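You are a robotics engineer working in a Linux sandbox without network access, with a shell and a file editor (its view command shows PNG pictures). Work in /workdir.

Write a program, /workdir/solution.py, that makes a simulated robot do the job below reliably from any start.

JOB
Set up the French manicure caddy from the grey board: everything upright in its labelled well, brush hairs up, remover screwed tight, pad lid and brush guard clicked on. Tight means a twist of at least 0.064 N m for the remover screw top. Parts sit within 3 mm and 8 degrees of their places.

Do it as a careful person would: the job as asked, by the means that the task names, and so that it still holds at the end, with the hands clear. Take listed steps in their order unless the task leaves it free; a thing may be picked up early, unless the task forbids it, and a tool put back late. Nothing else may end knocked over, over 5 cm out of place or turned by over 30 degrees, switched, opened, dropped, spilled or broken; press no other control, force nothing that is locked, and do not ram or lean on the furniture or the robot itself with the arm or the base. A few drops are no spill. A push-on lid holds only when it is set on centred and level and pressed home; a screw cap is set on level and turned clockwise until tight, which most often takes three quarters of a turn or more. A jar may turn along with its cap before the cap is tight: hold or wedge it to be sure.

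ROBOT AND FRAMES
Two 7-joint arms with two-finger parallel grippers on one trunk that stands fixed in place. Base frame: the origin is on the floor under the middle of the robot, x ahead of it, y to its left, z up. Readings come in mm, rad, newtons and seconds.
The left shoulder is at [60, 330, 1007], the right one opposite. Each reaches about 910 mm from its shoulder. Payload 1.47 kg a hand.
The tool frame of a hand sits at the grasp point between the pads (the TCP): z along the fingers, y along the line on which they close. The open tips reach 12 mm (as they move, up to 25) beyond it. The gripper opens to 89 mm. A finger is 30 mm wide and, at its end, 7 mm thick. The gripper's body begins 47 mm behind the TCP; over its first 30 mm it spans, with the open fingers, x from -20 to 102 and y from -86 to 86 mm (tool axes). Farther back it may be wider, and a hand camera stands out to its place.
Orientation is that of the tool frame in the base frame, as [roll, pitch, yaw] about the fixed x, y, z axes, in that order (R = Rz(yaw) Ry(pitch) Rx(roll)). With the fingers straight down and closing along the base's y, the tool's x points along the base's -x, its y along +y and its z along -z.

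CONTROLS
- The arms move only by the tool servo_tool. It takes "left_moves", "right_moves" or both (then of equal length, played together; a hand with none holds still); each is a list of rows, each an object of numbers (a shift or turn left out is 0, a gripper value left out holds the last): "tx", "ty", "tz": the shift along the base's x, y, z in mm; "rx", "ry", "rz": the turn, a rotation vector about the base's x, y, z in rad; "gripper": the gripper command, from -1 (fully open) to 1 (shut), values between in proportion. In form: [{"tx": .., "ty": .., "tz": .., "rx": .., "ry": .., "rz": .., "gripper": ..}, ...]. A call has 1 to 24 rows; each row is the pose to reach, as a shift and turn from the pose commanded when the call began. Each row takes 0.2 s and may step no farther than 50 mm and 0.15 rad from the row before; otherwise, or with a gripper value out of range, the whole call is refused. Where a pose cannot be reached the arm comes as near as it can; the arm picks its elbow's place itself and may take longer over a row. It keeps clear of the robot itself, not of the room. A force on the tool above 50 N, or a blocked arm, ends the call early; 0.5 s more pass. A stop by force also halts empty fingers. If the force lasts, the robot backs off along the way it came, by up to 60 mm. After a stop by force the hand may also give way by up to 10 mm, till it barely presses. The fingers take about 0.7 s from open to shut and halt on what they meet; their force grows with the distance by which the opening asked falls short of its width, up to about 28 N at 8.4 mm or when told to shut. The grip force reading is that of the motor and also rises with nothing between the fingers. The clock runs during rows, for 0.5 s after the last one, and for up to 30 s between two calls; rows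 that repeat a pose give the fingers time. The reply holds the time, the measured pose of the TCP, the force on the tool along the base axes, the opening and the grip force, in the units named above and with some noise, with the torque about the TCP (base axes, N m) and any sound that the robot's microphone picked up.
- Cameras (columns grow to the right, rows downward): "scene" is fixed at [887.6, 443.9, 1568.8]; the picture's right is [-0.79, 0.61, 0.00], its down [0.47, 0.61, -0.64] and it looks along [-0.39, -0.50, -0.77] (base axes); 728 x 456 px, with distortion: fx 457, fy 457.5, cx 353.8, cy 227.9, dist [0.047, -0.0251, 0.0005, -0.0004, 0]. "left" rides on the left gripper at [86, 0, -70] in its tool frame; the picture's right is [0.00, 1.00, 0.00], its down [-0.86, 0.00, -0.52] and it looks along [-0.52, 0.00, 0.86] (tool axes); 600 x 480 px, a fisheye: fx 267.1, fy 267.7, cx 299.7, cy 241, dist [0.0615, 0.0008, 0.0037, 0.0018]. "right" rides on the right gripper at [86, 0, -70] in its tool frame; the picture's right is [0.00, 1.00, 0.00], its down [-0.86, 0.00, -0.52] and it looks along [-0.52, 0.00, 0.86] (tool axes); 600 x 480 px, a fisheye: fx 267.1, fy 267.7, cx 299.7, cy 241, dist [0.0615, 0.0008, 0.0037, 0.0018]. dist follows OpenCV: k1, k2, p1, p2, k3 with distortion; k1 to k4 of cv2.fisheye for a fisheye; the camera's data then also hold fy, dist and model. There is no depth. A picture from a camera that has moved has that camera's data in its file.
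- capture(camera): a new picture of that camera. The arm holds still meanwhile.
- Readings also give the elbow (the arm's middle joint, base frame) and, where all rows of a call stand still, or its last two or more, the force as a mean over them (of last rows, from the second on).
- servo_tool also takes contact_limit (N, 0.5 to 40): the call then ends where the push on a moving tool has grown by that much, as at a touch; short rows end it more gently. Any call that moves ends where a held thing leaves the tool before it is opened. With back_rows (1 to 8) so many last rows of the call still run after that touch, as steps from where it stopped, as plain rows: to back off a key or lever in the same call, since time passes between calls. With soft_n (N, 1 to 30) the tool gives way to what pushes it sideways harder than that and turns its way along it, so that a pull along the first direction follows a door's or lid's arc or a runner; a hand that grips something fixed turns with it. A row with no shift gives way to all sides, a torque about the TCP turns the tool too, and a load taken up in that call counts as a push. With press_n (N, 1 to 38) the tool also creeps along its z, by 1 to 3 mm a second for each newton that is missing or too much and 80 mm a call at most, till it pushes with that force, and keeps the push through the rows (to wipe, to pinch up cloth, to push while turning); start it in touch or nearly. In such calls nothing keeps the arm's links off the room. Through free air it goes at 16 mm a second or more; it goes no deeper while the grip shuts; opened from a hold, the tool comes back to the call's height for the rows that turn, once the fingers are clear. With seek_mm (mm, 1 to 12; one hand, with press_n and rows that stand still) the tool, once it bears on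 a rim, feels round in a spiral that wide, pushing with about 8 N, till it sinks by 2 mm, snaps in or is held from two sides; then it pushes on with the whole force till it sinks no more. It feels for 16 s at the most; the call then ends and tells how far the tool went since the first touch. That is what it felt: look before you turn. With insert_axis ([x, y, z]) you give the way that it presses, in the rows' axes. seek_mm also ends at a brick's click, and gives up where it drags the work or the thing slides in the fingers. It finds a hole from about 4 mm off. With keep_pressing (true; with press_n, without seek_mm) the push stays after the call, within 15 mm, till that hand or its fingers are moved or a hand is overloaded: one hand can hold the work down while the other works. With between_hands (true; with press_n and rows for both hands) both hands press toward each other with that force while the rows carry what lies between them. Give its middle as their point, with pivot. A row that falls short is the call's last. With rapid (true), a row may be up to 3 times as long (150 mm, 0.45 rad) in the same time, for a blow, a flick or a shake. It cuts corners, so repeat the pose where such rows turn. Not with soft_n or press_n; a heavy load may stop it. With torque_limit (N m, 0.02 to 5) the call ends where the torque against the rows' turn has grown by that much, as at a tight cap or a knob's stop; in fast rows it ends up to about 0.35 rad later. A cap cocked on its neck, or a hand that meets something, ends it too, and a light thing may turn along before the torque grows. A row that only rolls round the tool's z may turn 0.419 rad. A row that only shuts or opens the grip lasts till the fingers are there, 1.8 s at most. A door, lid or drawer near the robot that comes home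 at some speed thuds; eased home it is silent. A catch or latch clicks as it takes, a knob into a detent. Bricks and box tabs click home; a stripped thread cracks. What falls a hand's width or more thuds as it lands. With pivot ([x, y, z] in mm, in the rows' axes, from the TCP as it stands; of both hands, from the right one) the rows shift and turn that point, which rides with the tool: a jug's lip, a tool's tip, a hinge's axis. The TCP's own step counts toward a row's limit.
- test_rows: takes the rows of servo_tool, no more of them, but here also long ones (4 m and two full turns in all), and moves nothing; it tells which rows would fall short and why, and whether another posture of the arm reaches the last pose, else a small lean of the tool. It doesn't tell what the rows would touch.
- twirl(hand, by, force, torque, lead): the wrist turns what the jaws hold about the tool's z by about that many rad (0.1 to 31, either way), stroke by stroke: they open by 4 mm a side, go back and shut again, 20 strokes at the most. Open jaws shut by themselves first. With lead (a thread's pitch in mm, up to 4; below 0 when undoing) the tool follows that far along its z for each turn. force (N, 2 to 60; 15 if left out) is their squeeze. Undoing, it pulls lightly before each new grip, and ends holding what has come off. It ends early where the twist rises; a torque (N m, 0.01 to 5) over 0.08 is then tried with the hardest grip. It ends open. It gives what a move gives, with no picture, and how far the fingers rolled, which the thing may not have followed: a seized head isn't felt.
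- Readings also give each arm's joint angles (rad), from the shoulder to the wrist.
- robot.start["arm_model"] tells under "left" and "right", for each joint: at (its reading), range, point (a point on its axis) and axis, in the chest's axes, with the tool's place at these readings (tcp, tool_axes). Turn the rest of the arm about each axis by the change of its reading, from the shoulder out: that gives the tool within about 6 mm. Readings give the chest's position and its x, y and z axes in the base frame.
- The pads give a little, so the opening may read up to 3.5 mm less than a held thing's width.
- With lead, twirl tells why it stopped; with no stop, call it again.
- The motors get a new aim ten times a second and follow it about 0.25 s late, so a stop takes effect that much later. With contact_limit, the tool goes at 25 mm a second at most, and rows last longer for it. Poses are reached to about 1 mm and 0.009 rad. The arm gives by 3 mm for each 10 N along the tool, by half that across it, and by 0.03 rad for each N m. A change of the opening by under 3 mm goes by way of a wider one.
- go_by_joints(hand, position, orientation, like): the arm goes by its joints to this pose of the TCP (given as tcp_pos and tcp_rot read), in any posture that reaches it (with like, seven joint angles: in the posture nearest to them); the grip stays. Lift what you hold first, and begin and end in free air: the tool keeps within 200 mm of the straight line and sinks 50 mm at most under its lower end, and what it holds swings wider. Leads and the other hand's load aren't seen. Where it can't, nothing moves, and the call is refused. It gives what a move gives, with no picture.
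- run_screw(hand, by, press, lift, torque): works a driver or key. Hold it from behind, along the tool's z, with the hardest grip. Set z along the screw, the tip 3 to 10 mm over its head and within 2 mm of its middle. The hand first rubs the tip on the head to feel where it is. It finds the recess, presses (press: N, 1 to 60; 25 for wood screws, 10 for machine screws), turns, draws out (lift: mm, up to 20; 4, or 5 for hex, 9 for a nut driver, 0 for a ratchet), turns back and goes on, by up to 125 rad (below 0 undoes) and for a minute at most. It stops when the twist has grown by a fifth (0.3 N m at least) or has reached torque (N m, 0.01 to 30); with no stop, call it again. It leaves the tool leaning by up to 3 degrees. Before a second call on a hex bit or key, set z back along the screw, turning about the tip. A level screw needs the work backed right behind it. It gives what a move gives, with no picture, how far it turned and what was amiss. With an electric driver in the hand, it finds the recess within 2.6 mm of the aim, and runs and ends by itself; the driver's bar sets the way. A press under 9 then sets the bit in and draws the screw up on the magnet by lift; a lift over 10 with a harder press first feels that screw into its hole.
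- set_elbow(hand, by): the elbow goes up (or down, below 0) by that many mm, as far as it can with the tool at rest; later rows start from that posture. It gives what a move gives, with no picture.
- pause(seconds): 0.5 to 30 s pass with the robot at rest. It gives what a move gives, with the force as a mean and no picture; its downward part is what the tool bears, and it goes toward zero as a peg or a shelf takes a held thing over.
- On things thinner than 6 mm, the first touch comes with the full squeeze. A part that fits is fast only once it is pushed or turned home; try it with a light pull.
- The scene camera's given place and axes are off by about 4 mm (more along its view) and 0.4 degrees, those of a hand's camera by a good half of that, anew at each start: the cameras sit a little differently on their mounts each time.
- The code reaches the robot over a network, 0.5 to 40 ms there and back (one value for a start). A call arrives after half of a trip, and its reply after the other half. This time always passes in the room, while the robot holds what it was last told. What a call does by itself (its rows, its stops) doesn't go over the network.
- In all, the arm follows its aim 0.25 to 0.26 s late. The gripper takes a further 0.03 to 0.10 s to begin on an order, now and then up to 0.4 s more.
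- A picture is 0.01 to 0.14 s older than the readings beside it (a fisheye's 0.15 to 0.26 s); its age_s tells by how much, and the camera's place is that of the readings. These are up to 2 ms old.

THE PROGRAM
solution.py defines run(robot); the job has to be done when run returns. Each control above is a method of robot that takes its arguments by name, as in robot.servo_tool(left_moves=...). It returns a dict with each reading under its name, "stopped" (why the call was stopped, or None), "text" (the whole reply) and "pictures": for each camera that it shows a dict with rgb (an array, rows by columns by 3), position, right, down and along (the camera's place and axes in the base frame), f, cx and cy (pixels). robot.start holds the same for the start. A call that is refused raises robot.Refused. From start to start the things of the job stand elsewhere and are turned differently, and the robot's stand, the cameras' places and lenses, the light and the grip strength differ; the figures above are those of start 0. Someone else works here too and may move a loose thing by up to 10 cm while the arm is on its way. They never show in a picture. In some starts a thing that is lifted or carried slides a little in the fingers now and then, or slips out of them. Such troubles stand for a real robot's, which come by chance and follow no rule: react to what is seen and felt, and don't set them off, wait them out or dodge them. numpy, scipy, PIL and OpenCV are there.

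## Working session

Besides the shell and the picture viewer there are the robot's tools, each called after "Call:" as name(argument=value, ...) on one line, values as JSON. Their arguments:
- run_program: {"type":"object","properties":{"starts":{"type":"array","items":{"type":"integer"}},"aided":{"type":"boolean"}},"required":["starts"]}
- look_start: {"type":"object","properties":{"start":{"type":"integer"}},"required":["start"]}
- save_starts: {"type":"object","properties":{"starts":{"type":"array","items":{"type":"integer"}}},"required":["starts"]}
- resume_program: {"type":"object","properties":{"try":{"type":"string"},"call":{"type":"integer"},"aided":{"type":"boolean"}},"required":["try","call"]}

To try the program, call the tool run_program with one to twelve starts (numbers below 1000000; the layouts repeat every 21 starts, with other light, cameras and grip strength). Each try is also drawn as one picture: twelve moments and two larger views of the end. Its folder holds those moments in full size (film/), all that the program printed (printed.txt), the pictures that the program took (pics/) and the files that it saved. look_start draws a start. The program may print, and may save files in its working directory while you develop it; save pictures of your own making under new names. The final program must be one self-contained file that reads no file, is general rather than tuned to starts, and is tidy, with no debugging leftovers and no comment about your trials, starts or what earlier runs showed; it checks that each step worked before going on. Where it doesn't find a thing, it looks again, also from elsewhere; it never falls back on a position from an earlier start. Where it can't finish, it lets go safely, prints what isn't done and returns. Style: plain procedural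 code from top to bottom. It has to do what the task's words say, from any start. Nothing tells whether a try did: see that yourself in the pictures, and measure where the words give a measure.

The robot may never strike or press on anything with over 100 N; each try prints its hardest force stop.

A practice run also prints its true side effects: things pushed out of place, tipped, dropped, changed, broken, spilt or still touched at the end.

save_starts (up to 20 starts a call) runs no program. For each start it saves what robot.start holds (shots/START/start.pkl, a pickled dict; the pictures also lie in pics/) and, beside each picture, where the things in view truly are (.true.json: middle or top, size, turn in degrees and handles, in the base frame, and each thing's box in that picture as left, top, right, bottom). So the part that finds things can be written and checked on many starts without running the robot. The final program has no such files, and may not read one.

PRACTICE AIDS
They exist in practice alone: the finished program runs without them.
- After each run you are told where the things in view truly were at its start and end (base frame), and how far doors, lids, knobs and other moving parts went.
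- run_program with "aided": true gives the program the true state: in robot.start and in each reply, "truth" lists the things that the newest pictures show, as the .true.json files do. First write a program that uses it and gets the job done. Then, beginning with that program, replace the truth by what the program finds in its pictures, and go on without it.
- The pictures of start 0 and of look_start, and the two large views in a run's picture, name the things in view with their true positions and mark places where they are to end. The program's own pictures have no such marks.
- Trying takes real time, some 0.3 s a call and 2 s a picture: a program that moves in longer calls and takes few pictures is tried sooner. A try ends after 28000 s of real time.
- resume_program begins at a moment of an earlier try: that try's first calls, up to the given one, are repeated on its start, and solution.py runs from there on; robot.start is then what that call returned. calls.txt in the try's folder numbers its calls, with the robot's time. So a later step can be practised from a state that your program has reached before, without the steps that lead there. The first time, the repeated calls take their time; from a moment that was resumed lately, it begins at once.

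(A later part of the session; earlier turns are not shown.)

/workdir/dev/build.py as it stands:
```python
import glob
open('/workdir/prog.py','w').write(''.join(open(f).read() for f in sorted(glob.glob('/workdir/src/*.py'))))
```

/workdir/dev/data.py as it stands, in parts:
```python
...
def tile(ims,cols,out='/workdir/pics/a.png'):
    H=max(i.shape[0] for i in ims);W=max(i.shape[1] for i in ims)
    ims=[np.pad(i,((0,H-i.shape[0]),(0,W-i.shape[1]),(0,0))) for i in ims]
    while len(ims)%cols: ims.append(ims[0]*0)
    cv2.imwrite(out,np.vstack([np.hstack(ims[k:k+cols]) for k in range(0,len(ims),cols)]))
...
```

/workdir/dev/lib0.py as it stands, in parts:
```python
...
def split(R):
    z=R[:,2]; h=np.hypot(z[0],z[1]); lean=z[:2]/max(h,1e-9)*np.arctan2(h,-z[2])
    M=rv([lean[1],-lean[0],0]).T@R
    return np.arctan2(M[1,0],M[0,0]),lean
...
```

```bash
cd /workdir; cat src/90_job.py
```

```text
# ---------------------------------------------------------------- handling parts

def carried(hand):
    """Where the part in a hand is."""
    position, rotation = tool(hand)
    return position + rotation @ S.load.hold[0], rotation @ S.load.hold[1]


def in_hand(hand, place):
    """The hold of a part at a place, given that the fingers centre it between them."""
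    position, rotation = tool(hand)
    return (place[0] - position) @ rotation * [1, 0, 1], unit(place[1] @ rotation * [1, 0, 1])


def is_home(name):
    if name in CLOSURES and not (name in S.fastened and is_home(CLOSURES[name][0])):
        return False
    return name in S.places and is_near(S.places[name], goal_of(name))


def is_seated(name):
    """Whether a closure rests on what it closes, fastened or not."""
    on_host = name in CLOSURES and CLOSURES[name][0] in S.places
    return on_host and is_near(S.places[name], goal_of(name), CLOSURES[name][2] + 2)


def forget(name):
    S.last_seen, S.detours[name] = S.places.pop(name)[0], set()


def lose(name, why):
    forget(name)
    raise Trouble(f"the {name} {why}")


def is_gripped():
    return -4.5 < opening(S.load.hand) - S.load.girth < 3.5


def check_grip():
    if not is_gripped():
        raise Trouble(f"the fingers did not hold the {S.load.name}")


def pick_up(plan):
    """Looks at a part from two sides, then grips it."""
    name, hand = plan.name, plan.hand
    expected, above, views = middle_of(name), raised(plan.pick, 50), []
    for pose in (aside_of(hand, above), above):
        travel(hand, pose, plan.width)
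        views.append(look(hand))
        check_neighbours(views[-1])
    if is_missing(name, views, 0.55, 0.12 if S.sure[name] > 0.5 else 0):
        lose(name, "is not where it was")
    refit(name, views)
    if np.linalg.norm(middle_of(name) - expected) > 4:
        raise Trouble(f"the {name} is a little off where it was")
    pose = holding(plan.pick, plan.hold, S.places[name])
    if move(hand, raised(pose, 45)) or creep(hand, raised(pose, 22)) or creep(hand, raised(pose, -plan.sink)):
        if S.aim[hand][2] - pose[2] > 4:
            S.balked.append(pose)
            lose(name, "was not free to be gripped")
        move(hand, raised(S.aim[hand], 1.2))
    set_opening(hand, 0)
    S.fastened.discard(name)
    S.load = SimpleNamespace(name=name, hand=hand, hold=in_hand(hand, S.places[name]), width=plan.width,
                             girth=plan.girth, pick=S.aim[hand])
    check_grip()


def measure_hold(hands):
    """Measures how the part sits in the fingers of the first of the hands that look; it may have slid."""
    name, hand = S.load.name, hands[0]
    S.places[name] = carried(hand)
    views = joint_views(hands)
    place, merit = examine(name, lifted(S.places[name], (0, -5, -10, -15, 5, 10)), views)
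    if merit > 0.45:
        position, rotation = tool(hand)
        S.load.hold = in_hand(hand, place)
        foot, axis = fit_part(name, carried(hand), views, reaches=(3, 2, 2), pinch=rotation[:, 1])[0]
        S.places[name], S.load.hold = (foot, axis), ((foot - position) @ rotation, axis @ rotation)
    if name in CLOSURES:
        refit(CLOSURES[name][0], views)


def height_left(hand, goal):
    return (carried(hand)[0] - goal[0]) @ goal[1]


def lower(hand, goal, depth):
    """Lines the held part up just above a fit of some depth, then lowers it to a goal until it touches."""
    for height in [depth + 9, depth + 5] + 5 * [depth + 2] + [-4, -12]:
        foot = goal[0] + height * goal[1]
        there = np.linalg.norm((carried(hand)[0] - foot) * [1, 1, 0.2]) < 0.55
        if not there and creep(hand, holding(S.aim[hand], S.load.hold, (foot, goal[1]))):
            break


def fit_in(plan, hands):
    """Sets the held part into its well, or onto what it closes."""
    name, hand = plan.name, plan.hand
    seat = CLOSURES[name][2] if name in CLOSURES else 0
    for attempt in range(3):
        above = goal_of(name)[0] + (overlap(name) + 16) * UP
        move(hand, holding(S.aim[hand], S.load.hold, (above, UP)), 8, contact_limit=5)
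        play(hand, S.aim[hand][None])
        check_grip()
        measure_hold(hands)
        goal = goal_of(name)
        lower(hand, goal, overlap(name))
        if height_left(hand, goal) > seat + 3.5 and (attempt or name not in ("brush", "brush guard")):
            play(hand, np.tile(S.aim[hand], (2, 1)), press_n=5, seek_mm=3, insert_axis=[0, 0, -1])
            creep(hand, raised(S.aim[hand], -max(height_left(hand, goal), 0) - 3))
        if height_left(hand, goal) < seat + 3.5:
            return
    raise Trouble(f"the {name} did not go in")


def click_on(hand, name):
    """Presses the held lid or guard home."""
    for force in (14, 18, 23):
        move(hand, raised(S.aim[hand], -22), 1.0, contact_limit=force)
        if S.snapped:
            return
    raise Trouble(f"the {name} did not click")


def straighten_brush(hand):
    """Leads the brush upright in its well by the guard that is on it."""
    relax(hand)
    S.places["brush"] = goal_of("brush")
    foot = np.r_[S.places["brush"][0][:2], carried(hand)[0][2]]
    creep(hand, holding(S.aim[hand], S.load.hold, (foot, UP)))


def twist_holds(hand):
    """Turns on a little past the end of the thread. Returns whether the twist is well above tight."""
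    twists = [0.0]
    for force in (14, 14, 16, 16, 18, 18):
        if move(hand, rolled(S.aim[hand], -0.09), angle=0.03, press_n=force, torque_limit=2 * TIGHT):
            return True
        twists.append(S.reply[hand + "_moment"][2])
        if np.mean(twists[-2:]) > 1.5 * TIGHT:
            return True
    return False


def screw_tight(hand):
    """Turns the held top clockwise, stroke by stroke, pressing the bottle down against turning along."""
    name = "screw top"
    middle = S.aim[hand][3] - SIDE[hand] * joints(hand)[6]
    foot, left = goal_of(name)[0], np.clip(height_left(hand, goal_of(name)), 0, CLOSURES[name][2])
    for force in (10, 10, 10, 12, 14, 16):
        start, stopped = S.aim[hand][3], False
        while S.aim[hand][3] > middle - 2.1 and not stopped:
            end = rolled(S.aim[hand], max(-2.4, middle - 2.2 - S.aim[hand][3]))
            stopped = move(hand, end, angle=0.3, press_n=force, torque_limit=1.5 * TIGHT)
        left -= THREAD_PITCH * (start - S.aim[hand][3]) / (2 * np.pi)
        if (left < 2 if stopped else left < -1.5) and twist_holds(hand):
            return
        relax(hand)
        set_opening(hand, S.load.width)
        S.load.hold = hold_for(GRIPS[name][0], 0, 9)
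        again = holding(np.r_[S.aim[hand][:3], middle + 2.4, 0, 0], S.load.hold, (foot + max(left, 0) * UP, UP))
        move(hand, np.r_[again[:3], S.aim[hand][3], 0, 0])
        while S.aim[hand][3] < again[3] - 0.01:
            move(hand, rolled(S.aim[hand], min(2.5, again[3] - S.aim[hand][3])), angle=0.4)
        creep(hand, again)
        set_opening(hand, 0)
        check_grip()
    raise Trouble("the screw top did not get tight")


def relax(hand):
    """Takes a downward push off the tool."""
    push = S.reply[hand + "_force"][2]
    if push > 3:
        move(hand, raised(S.aim[hand], 0.65 * push))
        S.aim[hand] = measured(hand)


def let_go():
    """Takes the push off the held part, opens the fingers and lifts them clear of it."""
    name, hand = S.load.name, S.load.hand
    S.places[name] = carried(hand)
    relax(hand)
    set_opening(hand, max(S.load.width, opening(hand) + 8))
    S.load = None
    move(hand, raised(S.aim[hand], 20), 7)
    move(hand, raised(S.aim[hand], 35))


def carry_over(plan):
    """Lifts the gripped part and brings it over its goal. Returns the hands whose cameras see it there."""
    name, hand = plan.name, plan.hand
    depth = overlap(name) if plan.purpose == "home" else 0
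    move(hand, raised(S.aim[hand], 12), 4)
    check_grip()
    travel(hand, raised(holding(plan.put, S.load.hold, plan.goal), depth + 22))
    check_grip()
    S.places[name] = carried(hand)
    return [hand, OTHER[hand]] if watch(OTHER[hand], plan.goal[0] + (depth + 8) * UP, hand) else [hand]


def check_result(plan, hands):
    """Looks whether the part that was let go stands where it was put."""
    name, home = plan.name, plan.purpose == "home"
    play(plan.hand, S.aim[plan.hand][None])
    views = joint_views(hands)
    S.places[name] = goal_of(name) if home else plan.goal
    if home and name == "brush guard":
        refit("brush", views)
    if not (seen_home(name, views) if home else examine(name, [plan.goal], views)[1] > 0.58):
        lose(name, "is not where it was put")
    refit(name, views)
    if not home and looks_reversed(name, S.places[name], views):
        lose(name, "is the wrong way round")


def put_home(plan):
    """Takes the gripped part to its place and fastens it if it is a closure. Returns the hands that see it."""
    name, hand, hands = plan.name, plan.hand, [plan.hand]
    S.snapped = False
    if not (name == "screw top" and is_seated(name)):
        hands = carry_over(plan)
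        fit_in(plan, hands)
    if name == "screw top":
        park(OTHER[hand])
        hands = [hand]
        screw_tight(hand)
    elif name in CLOSURES:
        click_on(hand, name)
    if name == "brush guard":
        straighten_brush(hand)
    S.fastened.add(name)
    return hands


def carry_out(plan):
    """Takes a part where a plan says, and checks the result."""
    pick_up(plan)
    if plan.purpose == "home":
        hands = put_home(plan)
    else:
        hands = carry_over(plan)
        measure_hold(hands)
        lower(plan.hand, plan.goal, 0)
        S.detours[plan.name].add(plan.purpose)
    let_go()
    check_result(plan, hands)
    park(OTHER[plan.hand])
    park(plan.hand)


def free_hand():
    """Puts the held part back where it was picked up, or else straight down, and lets go of it."""
    name, hand = S.load.name, S.load.hand
    S.places[name] = carried(hand)
    if is_gripped() and not (name == "screw top" and is_seated(name)):
        park(OTHER[hand])
        with reported():
            travel(hand, raised(S.load.pick, 25))
        with reported():
            move(hand, raised(S.aim[hand], S.caddy[2] + TABLE_Z - carried(hand)[0][2] - 12), 4, contact_limit=4)
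    with reported():
        let_go()
    forget(name)
    S.load = None


def clear_hands():
    """Frees a hand that still holds something, and takes both arms out of the way."""
    if S.load:
        free_hand()
    for hand in sorted(HANDS, key=lambda side: abs(S.aim[side][1] - home_pose(side)[1])):
        park(hand)


# ---------------------------------------------------------------- the job

def next_plan():
    """The next thing to do: the easiest of the first stage that has something that can be done."""
    for stage in STAGES:
        best = None
        for name in stage:
            ready = name in S.places and (name in WELLS or is_home(CLOSURES[name][0]))
            if ready and not is_home(name) and S.tries[name] < 8 and (best is None or best.cost > 1.5):
                best = best_plan(name, best.cost if best else 25) or best
        if best:
            return best
    return None


def work():
    """Sets up part after part, seeking those that get lost, until a last look finds nothing more to do."""
    searches, inspected = dict.fromkeys(PROFILES, 0), False
    for _ in range(80):
        clear_hands()
        with reported():
            lost = [name for name in PROFILES if name not in S.places and searches[name] < 2]
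            if lost:
                seek(lost, S.last_seen)
                searches.update({name: 0 if name in S.places else searches[name] + 1 for name in lost})
            plan = next_plan()
            if plan:
                target = "its place" if plan.purpose == "home" else "a free spot"
                print(f"{plan.name}: {plan.hand} hand, to {target}")
                S.tries[plan.name] += 1
                inspected = False
                carry_out(plan)
            elif inspected:
                return
            else:
                inspect_caddy()
                inspected = True


def start_up(robot):
    """Notes what the robot tells about itself; nothing is known about the room yet."""
    S.robot, S.reply, S.chest = robot, dict(robot.start), np.array(robot.start["chest position"])
    S.model = {hand: {key: np.array(value) for key, value in robot.start["arm_model"][hand].items()} for hand in HANDS}
    S.aim, S.posture = {}, {}
    for hand in HANDS:
        S.aim[hand] = pose_of(*tool(hand), bearing(wrist_of(hand, *tool(hand))) + SIDE[hand] * joints(hand)[6])
    S.mount, S.gain = {hand: np.zeros(6) for hand in HANDS}, {}
    S.caddy, S.places, S.sure, S.last_seen = None, {}, {}, np.zeros(3)
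    S.load, S.snapped, S.fastened = None, False, set()
    S.tries, S.detours = dict.fromkeys(PROFILES, 0), {name: set() for name in PROFILES}
    S.missed, S.balked = {name: [] for name in PROFILES}, []


def run(robot):
    start_up(robot)
    for _ in range(3):
        with reported():
            clear_hands()
            survey()
            work()
            break
    clear_hands()
    left = [name for name in PROFILES if not is_home(name)]
    print("Not done: " + ", ".join(left) if left else "The caddy is set up.")
```

```bash
cd /workdir; ls runs/024_start113; ls runs/024_start113/pics | grep png | tr '\n' ' ' | head -c 3000; cat dev/data.py | head -60
```

```text
calls.txt
film
film.png
pics
printed.txt
solution.py
000_left.png 000_right.png 000_scene.png 009_left.png 013_right.png 019_right.png 022_right.png 026_right.png 029_right.png 033_right.png 039_right.png 043_right.png 046_right.png 051_right.png 054_right.png 059_left.png 063_left.png 067_left.png 070_left.png 074_left.png 080_left.png 083_left.png 087_left.png 090_left.png 095_left.png 100_right.png 103_right.png 106_right.png 110_right.png 113_right.png 116_right.png 121_left.png 125_left.png 128_left.png 131_left.png 137_left.png 141_left.png 146_right.png 149_right.png 152_right.png 155_right.png 159_right.png 162_right.png 167_left.png 170_left.png 173_left.png 176_left.png 180_left.png 183_left.png 186_left.png 189_left.png 196_left.png 200_left.png 213_left.png 214_right.png 224_left.png 225_right.png 230_right.png 234_right.png 237_right.png 240_right.png 243_right.png 248_left.png 251_left.png 254_left.png 257_left.png 261_left.png 266_right.png 269_right.png 272_right.png 275_right.png 278_right.png 283_right.png 287_left.png 290_left.png 294_left.png 297_left.png 300_left.png 303_left.png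 306_left.png 309_left.png 316_left.png 319_left.png 332_left.png 333_right.png 342_left.png 343_right.png 350_left.png 353_left.png 367_left.png 368_right.png 379_left.png 380_right.png 388_left.png 391_left.png 405_left.png 406_right.png 417_left.png 418_right.png 425_right.png 428_right.png 439_right.png 443_right.png 446_right.png 449_right.png 452_right.png 455_right.png 460_right.png 463_right.png 476_right.png 477_left.png 489_right.png 490_left.png 497_right.png 500_right.png 512_right.png 513_left.png 526_right.png 527_left.png 532_right.png 535_right.png 538_right.png 542_right.png 545_right.png 549_left.png 553_left.png 556_left.png 559_left.png 562_left.png 566_left.png 570_right.png 573_right.png 576_right.png 579_right.png 582_right.png 585_right.png 589_right.png 592_right.png 596_left.png 599_left.png 602_left.png 605_left.png 608_left.png 611_left.png 614_left.png 617_left.png 627_left.png 630_left.png 644_left.png 645_right.png 653_left.png 654_right.png 661_right.png 664_right.png 667_right.png 671_right.png 674_right.png 677_right.png 681_left.png 684_left.png 687_left.png 690_left.png 694_left.png 698_right.png 701_right.png 705_right.png 708_right.png 711_right.png 714_right.png 717_right.png 721_right.png 725_left.png 728_left.png 731_left.png 734_left.png 738_left.png 741_left.png 744_left.png 747_left.png 753_left.png 756_left.png 770_left.png 771_right.png 782_left.png 783_right.png 789_left.png 792_left.png 796_right.png 800_right.png 805_right.png 808_right.png 811_right.png 815_right.png 818_right.png 822_left.png 825_left.png 828_left.png 831_left.png 836_left.png 840_left.png 845_right.png 848_right.png 851_right.png 854_right.png 857_right.png 860_right.png 863_right.png 867_right.png 871_left.png 874_left.png 877_left.png 880_left.png 883_left.png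 886_left.png 890_left.png 893_left.png import sys,pickle,json,glob,os; sys.path[:0]=['/workdir','/workdir/dev']
exec(open('/workdir/dev/build.py').read())
import prog; from prog import *
np.set_printoptions(suppress=True,precision=2,linewidth=170)
NAME={'new white polish':'white polish','new pink polish':'pink polish','new top coat':'top coat','new base coat':'base coat','new remover':'remover','remover screw top':'screw top','pad tub':'pad tub','pad tub lid':'pad lid','dip cup':'dip cup','brush guard':'brush guard','filbert brush':'brush'}
RUNS=sorted(glob.glob('/workdir/runs/011_start*'))
def load(run,mode=1):
    S.mount={h:np.zeros(6) for h in HANDS}; S.places={}
    V=[]
    for d in pickle.load(open(run+'/views.pkl','rb')):
        if d['cam']=='scene': continue
        tools=dict(d['tcp'])
        if mode==0:
            R=np.array([d['right'],d['down'],d['along']]).T@CAMERA_AXES.T; R=Rotation.from_matrix(R).as_matrix()
            tools[d['cam']]=(d['position']-R@CAMERA_AT,R)
        v=make_view(d,d['cam'],tools,d['width']); v.tag=d['tag']; V.append(v)
    T=json.load(open(run+'/truth.json')) if os.path.exists(run+'/truth.json') else {}
    return V,{NAME.get(k,k):t for k,t in T.items()}
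def tile(ims,cols,out='/workdir/pics/a.png'):
    H=max(i.shape[0] for i in ims);W=max(i.shape[1] for i in ims)
    ims=[np.pad(i,((0,H-i.shape[0]),(0,W-i.shape[1]),(0,0))) for i in ims]
    while len(ims)%cols: ims.append(ims[0]*0)
    cv2.imwrite(out,np.vstack([np.hstack(ims[k:k+cols]) for k in range(0,len(ims),cols)]))
def calibrated(run):
    """views of a survey run with the cameras calibrated (cached)"""
    V,T=load(run,1); f=run+'/cal.pkl'
    if os.path.exists(f): S.caddy,S.mount=pickle.load(open(f,'rb'))
    else:
        S.caddy=np.r_[np.array(T['caddy block']['centre'])+[0,0,15],0]
        fit_caddy([v for v in V if v.tag in('cal','survey','overview')],np.array([5,5,5,.05]),(8,6,3,2,2),np.array([1,1,1,2,2,2.])*.5)
        pickle.dump((S.caddy,S.mount),open(f,'wb'))
    for v in V: mount_camera(v,S.mount[v.hand])
    return V,T
def true_places(run,V,T):
    """places fitted from the truth's centres (cached)"""
    f=run+'/places.pkl'
    if os.path.exists(f): return pickle.load(open(f,'rb'))
    out={}
    for n in PROFILES:
        t=T[n]; c=np.array(t['centre']); tl=np.radians(t['tilt'])
        near=[v for v in V if np.linalg.norm(v.eye-c)<330 and sample(v.free,project(v,c[None]))[0]>0]
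        best=(None,-1)
        for a in (np.arange(24)*np.pi/12 if tl>.05 else [0.]):
            ax=np.sin(tl)*heading(np.float64(a))+np.cos(tl)*UP
            p=fit_part(n,(c-ax*length(n)/2,ax),near[-4:],1.,.15,(3,2))
            if p[1]>best[1]: best=p
        out[n]=fit_part(n,best[0],near,3.,.1)[0]
    pickle.dump(out,open(f,'wb')); return out
def crop(v,n,place,size=200,span=None,dots=True,gamma=.8):
    c=place[0]+place[1]*length(n)/2; u=project(v,c); P,Tn,O=part_outline(n,place,v.eye); uv=project(v,P)
    h=span or np.abs(uv-u).max()+7; k=size/2/h
    M=np.array([[k,0,size/2-k*u[0]],[0,k,size/2-k*u[1]]])
    im=cv2.warpAffine(np.uint8(255*(np.clip(v.image[...,::-1],0,255)/255)**gamma),M,(size,size),flags=cv2.INTER_CUBIC)
    if dots:
        for q in (uv-u)*k+size/2:
            if 0<=q.min() and q.max()<size-1: cv2.circle(im,(int(round(q[0])),int(round(q[1]))),1,(0,255,0),-1)
    return im
def offline_arm():
    st=pickle.load(open('/workdir/shots/0/start.pkl','rb'))
    S.chest=np.array(st['chest position']); S.model={h:{k:np.array(v) for k,v in st['arm_model'][h].items()} for h in HANDS}
```

```bash
cd /workdir; cat > dev/t40.py <<'E'
from offline import *
run='/workdir/runs/024_start113'; P=run+'/pics/'
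tile([cv2.imread(P+f+'.png') for f in ('033_right','039_right','043_right','046_right','051_right','054_right')],3,'/tmp/a.png')
tile([cv2.imread(P+f+'.png') for f in ('526_right','527_left','789_left','792_left','796_right','800_right')],3,'/tmp/b.png')
E
OMP_NUM_THREADS=1 python3 dev/t40.py
```

```text
(no output)
```

View /tmp/a.png

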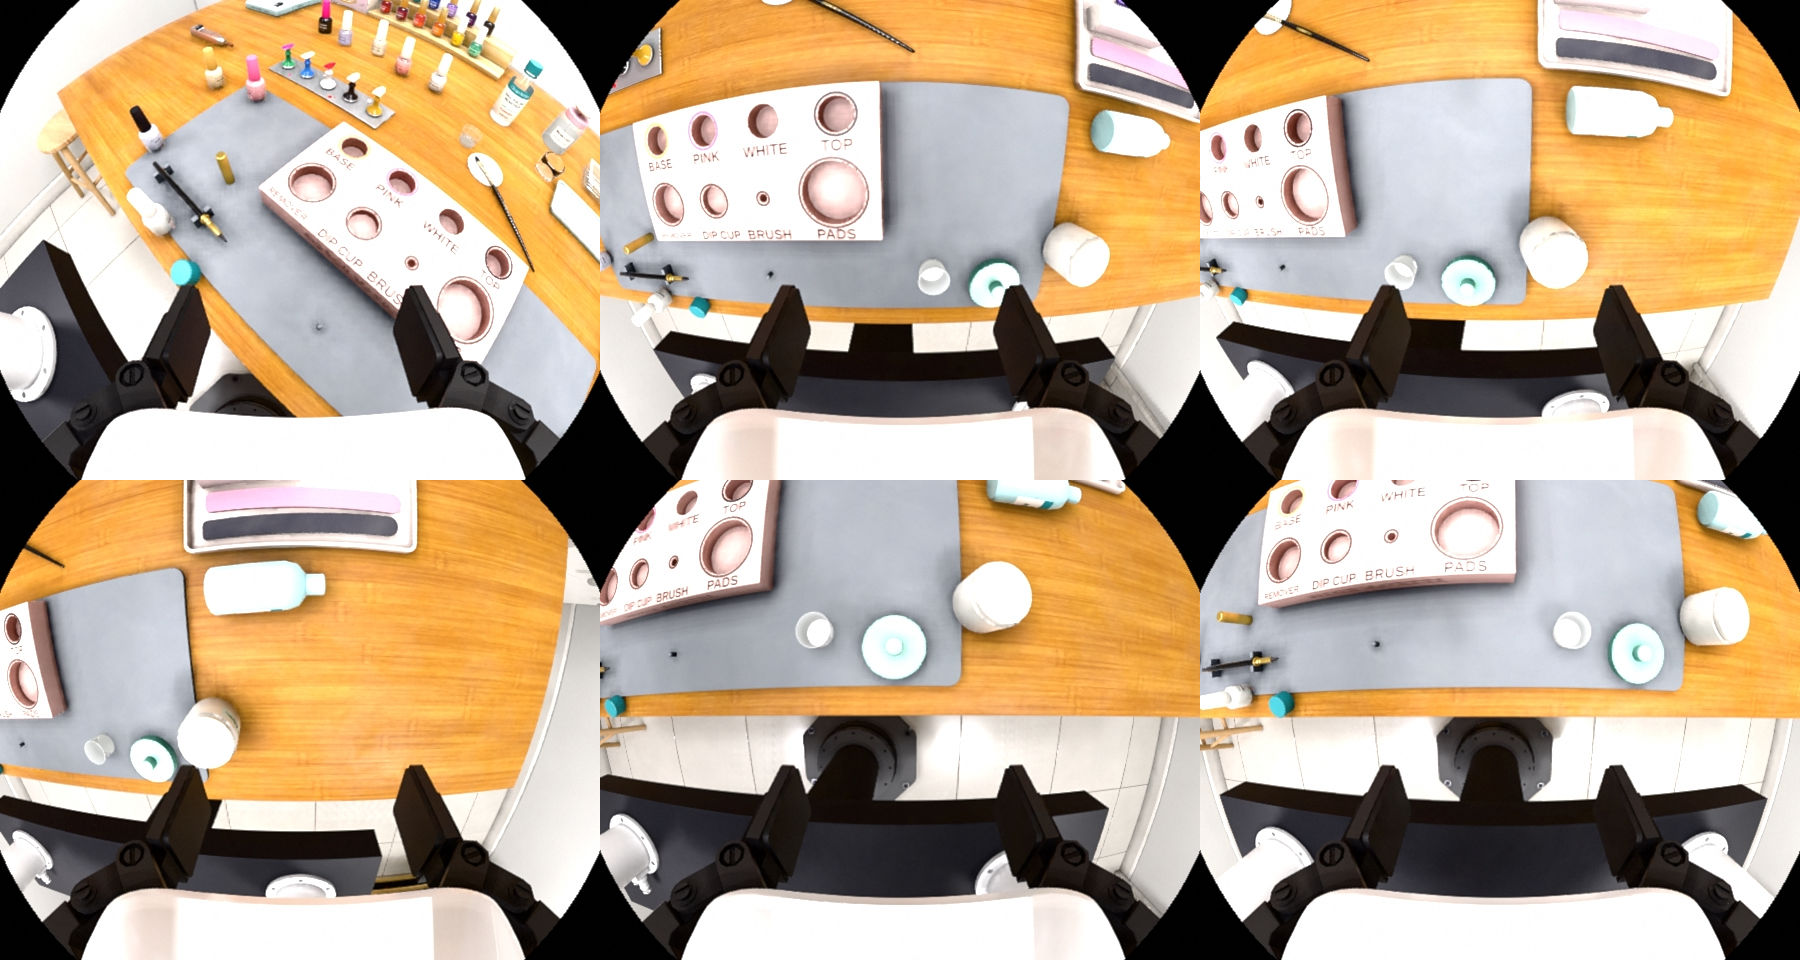

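View /tmp/b.png

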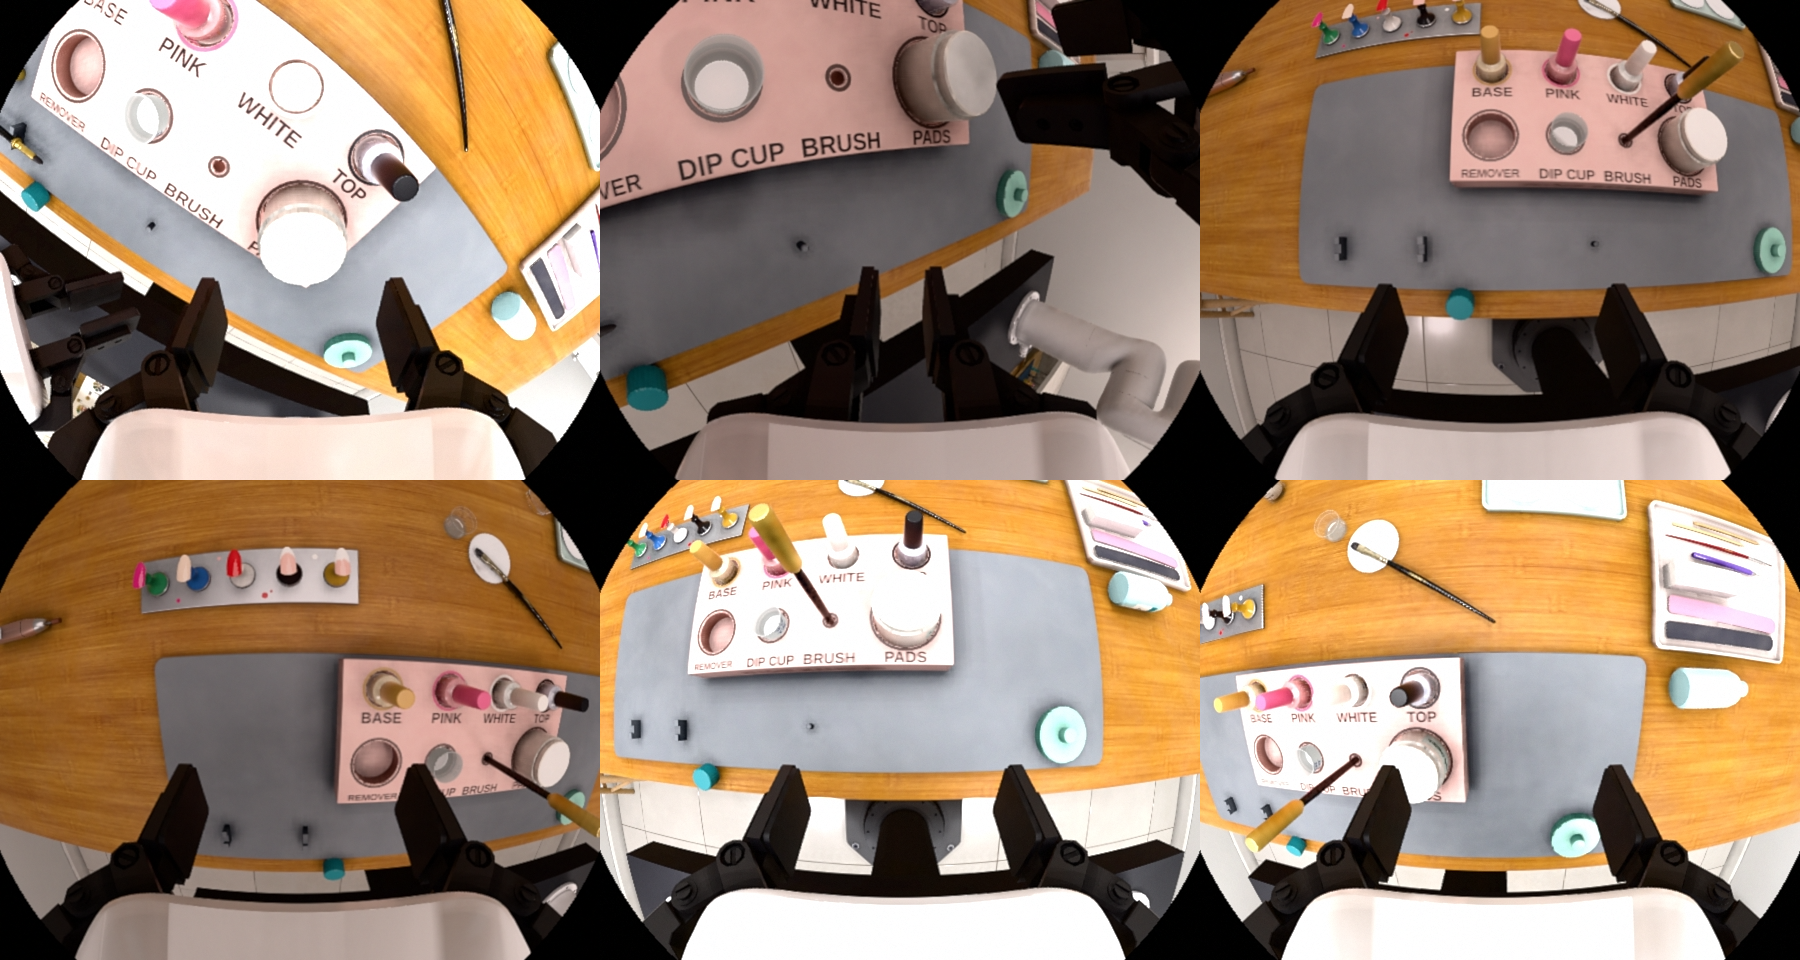

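```bash
cd /workdir; cat > dev/t41.py <<'E'
import glob,cv2,numpy as np,os
rows=[]
for d in sorted(glob.glob('/workdir/runs/0[12]*_start*'))+sorted(glob.glob('/workdir/shots/*')):
    st=d.split('start')[-1] if 'runs' in d else os.path.basename(d)
    if any(r[0]==st for r in rows): continue
    out=[]
    for h in ('left','right'):
        f=d+f'/pics/000_{h}.png'
        if not os.path.exists(f): break
        im=cv2.imread(f)[...,::-1]
        a=im[:400,60:540].reshape(-1,3).astype(int)
        wood=a[(a[:,0]>1.25*a[:,1])&(a[:,1]>1.5*a[:,2])&(a[:,0]>60)]
        out+= [np.median(wood,0).astype(int).tolist(), round(float((a.min(1)>248).mean()),2)]
    else: rows.append((st,*out))
for r in sorted(rows,key=lambda r:-max(r[1][1],r[3][1])): print(*r)
E
OMP_NUM_THREADS=1 python3 dev/t41.py | awk 'NR<=22 || NR%6==0'; ls runs | wc -l; du -sh runs; df -h /workdir | tail -1
```

```text
113 [149, 92, 34] 0.0 [250, 171, 73] 0.13
48 [215, 153, 66] 0.02 [199, 137, 58] 0.0
74 [170, 117, 50] 0.0 [210, 144, 65] 0.0
100 [184, 121, 52] 0.0 [189, 143, 71] 0.0
49 [177, 122, 53] 0.0 [193, 139, 63] 0.02
112 [189, 138, 63] 0.0 [190, 136, 64] 0.0
26 [184, 128, 55] 0.0 [196, 137, 60] 0.01
107 [204, 137, 62] 0.0 [190, 129, 60] 0.0
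56 [197, 136, 60] 0.01 [200, 132, 55] 0.0
78 [195, 136, 58] 0.01 [175, 122, 53] 0.0
118 [166, 115, 47] 0.0 [197, 135, 55] 0.0
20 [180, 125, 51] 0.0 [196, 135, 56] 0.01
54 [177, 123, 48] 0.0 [201, 134, 56] 0.0
57 [186, 126, 53] 0.01 [198, 134, 57] 0.02
15 [200, 134, 51] 0.0 [155, 106, 39] 0.0
70 [178, 122, 52] 0.0 [190, 132, 60] 0.01
67 [166, 121, 54] 0.0 [182, 129, 55] 0.01
101 [184, 129, 59] 0.0 [171, 126, 57] 0.0
51 [187, 127, 47] 0.0 [174, 118, 46] 0.0
52 [165, 103, 36] 0.0 [192, 127, 49] 0.01
63 [183, 127, 57] 0.0 [182, 119, 51] 0.0
104 [166, 111, 41] 0.0 [189, 127, 47] 0.01
42 [155, 105, 44] 0.0 [178, 125, 60] 0.0
12 [165, 113, 41] 0.0 [175, 122, 49] 0.0
68 [147, 101, 38] 0.0 [178, 120, 49] 0.01
69 [150, 104, 37] 0.0 [169, 118, 45] 0.01
62 [157, 100, 41] 0.0 [175, 114, 49] 0.0
59 [154, 104, 38] 0.0 [164, 111, 42] 0.0
109 [120, 83, 32] 0.0 [155, 109, 42] 0.0
0 [154, 105, 35] 0.0 [153, 106, 37] 0.0
6 [154, 105, 37] 0.0 [140, 96, 34] 0.0
4 [151, 103, 40] 0.0 [138, 93, 33] 0.0
114 [153, 100, 31] 0.0 [146, 95, 29] 0.0
22 [155, 98, 30] 0.0 [140, 92, 29] 0.0
33 [133, 88, 25] 0.0 [137, 93, 31] 0.0
81
3.8G	runs
/dev/vda        252G  5.4G   76G   7% /
```

Call:
save_starts(starts=[1000,1001,1002,1003,1004,1005,1006,1007,1008,1009,1010,1011,1012,1013,1014,1015,1016,1017,1018,1019])

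```text
shots/1000: start.pkl, pics/000_scene.true.json, pics/000_right.true.json, pics/000_left.true.json
shots/1001: start.pkl, pics/000_scene.true.json, pics/000_right.true.json, pics/000_left.true.json
shots/1002: start.pkl, pics/000_scene.true.json, pics/000_right.true.json, pics/000_left.true.json
shots/1003: start.pkl, pics/000_scene.true.json, pics/000_right.true.json, pics/000_left.true.json
shots/1004: start.pkl, pics/000_scene.true.json, pics/000_right.true.json, pics/000_left.true.json
shots/1005: start.pkl, pics/000_scene.true.json, pics/000_right.true.json, pics/000_left.true.json
shots/1006: start.pkl, pics/000_scene.true.json, pics/000_right.true.json, pics/000_left.true.json
shots/1007: start.pkl, pics/000_scene.true.json, pics/000_right.true.json, pics/000_left.true.json
shots/1008: start.pkl, pics/000_scene.true.json, pics/000_right.true.json, pics/000_left.true.json
shots/1009: start.pkl, pics/000_scene.true.json, pics/000_right.true.json, pics/000_left.true.json
shots/1010: start.pkl, pics/000_scene.true.json, pics/000_right.true.json, pics/000_left.true.json
shots/1011: start.pkl, pics/000_scene.true.json, pics/000_right.true.json, pics/000_left.true.json
shots/1012: start.pkl, pics/000_scene.true.json, pics/000_right.true.json, pics/000_left.true.json
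shots/1013: start.pkl, pics/000_scene.true.json, pics/000_right.true.json, pics/000_left.true.json
shots/1014: start.pkl, pics/000_scene.true.json, pics/000_right.true.json, pics/000_left.true.json
shots/1015: start.pkl, pics/000_scene.true.json, pics/000_right.true.json, pics/000_left.true.json
shots/1016: start.pkl, pics/000_scene.true.json, pics/000_right.true.json, pics/000_left.true.json
shots/1017: start.pkl, pics/000_scene.true.json, pics/000_right.true.json, pics/000_left.true.json
shots/1018: start.pkl, pics/000_scene.true.json, pics/000_right.true.json, pics/000_left.true.json
shots/1019: start.pkl, pics/000_scene.true.json, pics/000_right.true.json, pics/000_left.true.json
```

```bash
cd /workdir; cat shots/1000/pics/000_left.json; cat > dev/t41.py <<'E'
import glob,cv2,numpy as np,os,sys
rows=[]
for d in sorted(glob.glob('/workdir/runs/0[12]*_start*'))+sorted(glob.glob('/workdir/shots/*')):
    st=d.split('start')[-1] if 'runs' in d else os.path.basename(d)
    if any(r[0]==st for r in rows): continue
    out=[]
    for h in ('left','right'):
        f=d+f'/pics/000_{h}.png'
        if not os.path.exists(f): break
        im=cv2.imread(f)[...,::-1]
        a=im[:400,60:540].reshape(-1,3).astype(int)
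        wood=a[(a[:,0]>1.25*a[:,1])&(a[:,1]>1.5*a[:,2])&(a[:,0]>40)]
        g=cv2.cvtColor(im,cv2.COLOR_RGB2GRAY).astype(np.float32)
        body=g[440:470,250:350]; noise=np.std(body-cv2.GaussianBlur(body,(0,0),2))
        gr=np.hypot(cv2.Sobel(g,-1,1,0),cv2.Sobel(g,-1,0,1))/8; sharp=np.percentile(gr[100:460,100:500],99.7)/np.median(wood[:,1])
        out.append((st,h,*np.median(wood,0),noise,sharp,*np.median(im[440:470,250:350].reshape(-1,3),0)))
    else: rows+=out
A=np.array([r[2:] for r in rows]); print(len(A))
for name,v in (('G',A[:,1]),('R/G',A[:,0]/A[:,1]),('B/G',A[:,2]/A[:,1]),('noise',A[:,3]),('sharp',A[:,4]),('body',A[:,6])):
    o=np.argsort(v); print(name,np.round(np.percentile(v,[5,25,50,75,95]),2),'low',[(rows[i][0],rows[i][1][0],round(v[i],2)) for i in o[:5]],'high',[(rows[i][0],rows[i][1][0],round(v[i],2)) for i in o[-7:]])
E
OMP_NUM_THREADS=1 python3 dev/t41.py | sed 's/np.float64//g'
```

```text
{"position": [339.2, 182.0, 1105.9], "right": [0.0018, 1.0, 0.0016], "down": [0.8552, -0.0023, 0.5183], "along": [0.5183, 0.0005, -0.8552], "f": 267.1, "cx": 299.7, "cy": 241.0, "fy": 267.7, "dist": [0.0615, 0.0008, 0.0037, 0.0018], "model": "fisheye", "age_s": 0.166}234
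G [ 87.65  98.25 106.   119.   135.  ] low [('1017', 'l', (73.0)), ('10', 'l', (77.0)), ('29', 'l', (80.0)), ('5', 'l', (80.0)), ('39', 'r', (81.0))] high [('112', 'l', (138.0)), ('49', 'r', (139.0)), ('100', 'r', (143.0)), ('74', 'r', (143.0)), ('1003', 'r', (145.0)), ('48', 'l', (152.0)), ('113', 'r', (171.0))]
R/G [1.42 1.45 1.48 1.52 1.56] low [('100', 'r', (1.32)), ('101', 'r', (1.36)), ('23', 'r', (1.36)), ('112', 'l', (1.37)), ('67', 'l', (1.37))] high [('62', 'l', (1.58)), ('116', 'r', (1.58)), ('1011', 'r', (1.58)), ('22', 'l', (1.58)), ('52', 'l', (1.6)), ('113', 'l', (1.62)), ('10', 'l', (1.62))]
B/G [0.28 0.32 0.36 0.4  0.45] low [('10', 'l', (0.22)), ('1017', 'l', (0.25)), ('8', 'r', (0.25)), ('31', 'l', (0.26)), ('73', 'l', (0.26))] high [('49', 'r', (0.45)), ('112', 'l', (0.46)), ('101', 'l', (0.46)), ('107', 'r', (0.47)), ('112', 'r', (0.47)), ('42', 'r', (0.48)), ('100', 'r', (0.5))]
noise [0.69 0.71 0.73 0.79 5.8 ] low [('1014', 'r', (0.68)), ('10', 'r', (0.68)), ('52', 'l', (0.68)), ('53', 'l', (0.69)), ('33', 'r', (0.69))] high [('74', 'l', (8.52)), ('35', 'l', (8.82)), ('53', 'r', (9.41)), ('106', 'r', (9.66)), ('104', 'l', (11.69)), ('20', 'r', (11.94)), ('26', 'r', (12.99))]
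sharp [0.39 0.46 0.52 0.58 0.65] low [('1009', 'l', (0.35)), ('24', 'l', (0.35)), ('28', 'l', (0.36)), ('49', 'l', (0.36)), ('75', 'l', (0.37))] high [('39', 'r', (0.69)), ('71', 'r', (0.69)), ('17', 'r', (0.7)), ('43', 'r', (0.71)), ('31', 'l', (0.71)), ('1017', 'l', (0.71)), ('29', 'l', (0.71))]
body [129. 146. 159. 175. 195.] low [('8', 'r', (119.0)), ('58', 'r', (121.0)), ('109', 'l', (122.0)), ('1008', 'r', (123.0)), ('10', 'l', (125.0))] high [('12', 'l', (210.0)), ('51', 'l', (212.0)), ('1003', 'r', (213.0)), ('54', 'l', (218.0)), ('112', 'l', (220.0)), ('1016', 'l', (229.0)), ('113', 'r', (236.0))]
```

```bash
cd /workdir; cat runs/024_start115/printed.txt; ls runs/024_start115/pics | grep png | tr '\n' ' ' | sed 's/.png//g; s/_left/l/g; s/_right/r/g'; sed -n 1,5p runs/024_start115/calls.txt
```

```text
base coat: left hand, to its place
pink polish: left hand, to its place
Trouble: the left arm was stopped: stopped in row 9 (left hand): the held thing left the tool; the commanded pose is now the measured one
white polish: left hand, to its place
top coat: left hand, to its place
pink polish: left hand, to its place
remover: left hand, to its place
dip cup: right hand, to its place
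pad tub: left hand, to its place
Trouble: the pad tub is not where it was put
brush: left hand, to its place
screw top: left hand, to its place
pad lid: right hand, to its place
brush guard: left hand, to its place
The caddy is set up.
000l 000r 000_scene 009l 013r 019r 023r 026r 030r 033r 040r 043r 047r 050r 053r 057r 062l 065l 069l 072l 076l 082l 085l 089l 092l 097l 103l 107l 121l 122r 133l 134r 141l 145l 159l 163l 166l 169l 174l 181l 185l 199l 200r 210l 211r 220l 223l 238l 239r 248l 249r 257l 260l 274l 275r 286l 287r 295l 298l 311l 312r 322l 323r 330r 333r 347r 348l 357r 358l 366l 369l 382l 383r 392l 393r 399r 402r 405r 408r 411r 414r 419l 422l 425l 428l 431l 435l 442l 446l 459l 460r 470l 471r 478l 481l 494l 495r 536l 542r 545r 558r 559l 570r 571l 585l 588l 602l 603r 613l 614r 620l 623l 628r 632r 1 5.0 s servo_tool
2 6.5 s servo_tool
3 11.5 s servo_tool
4 13.0 s servo_tool
5 15.1 s servo_tool
```

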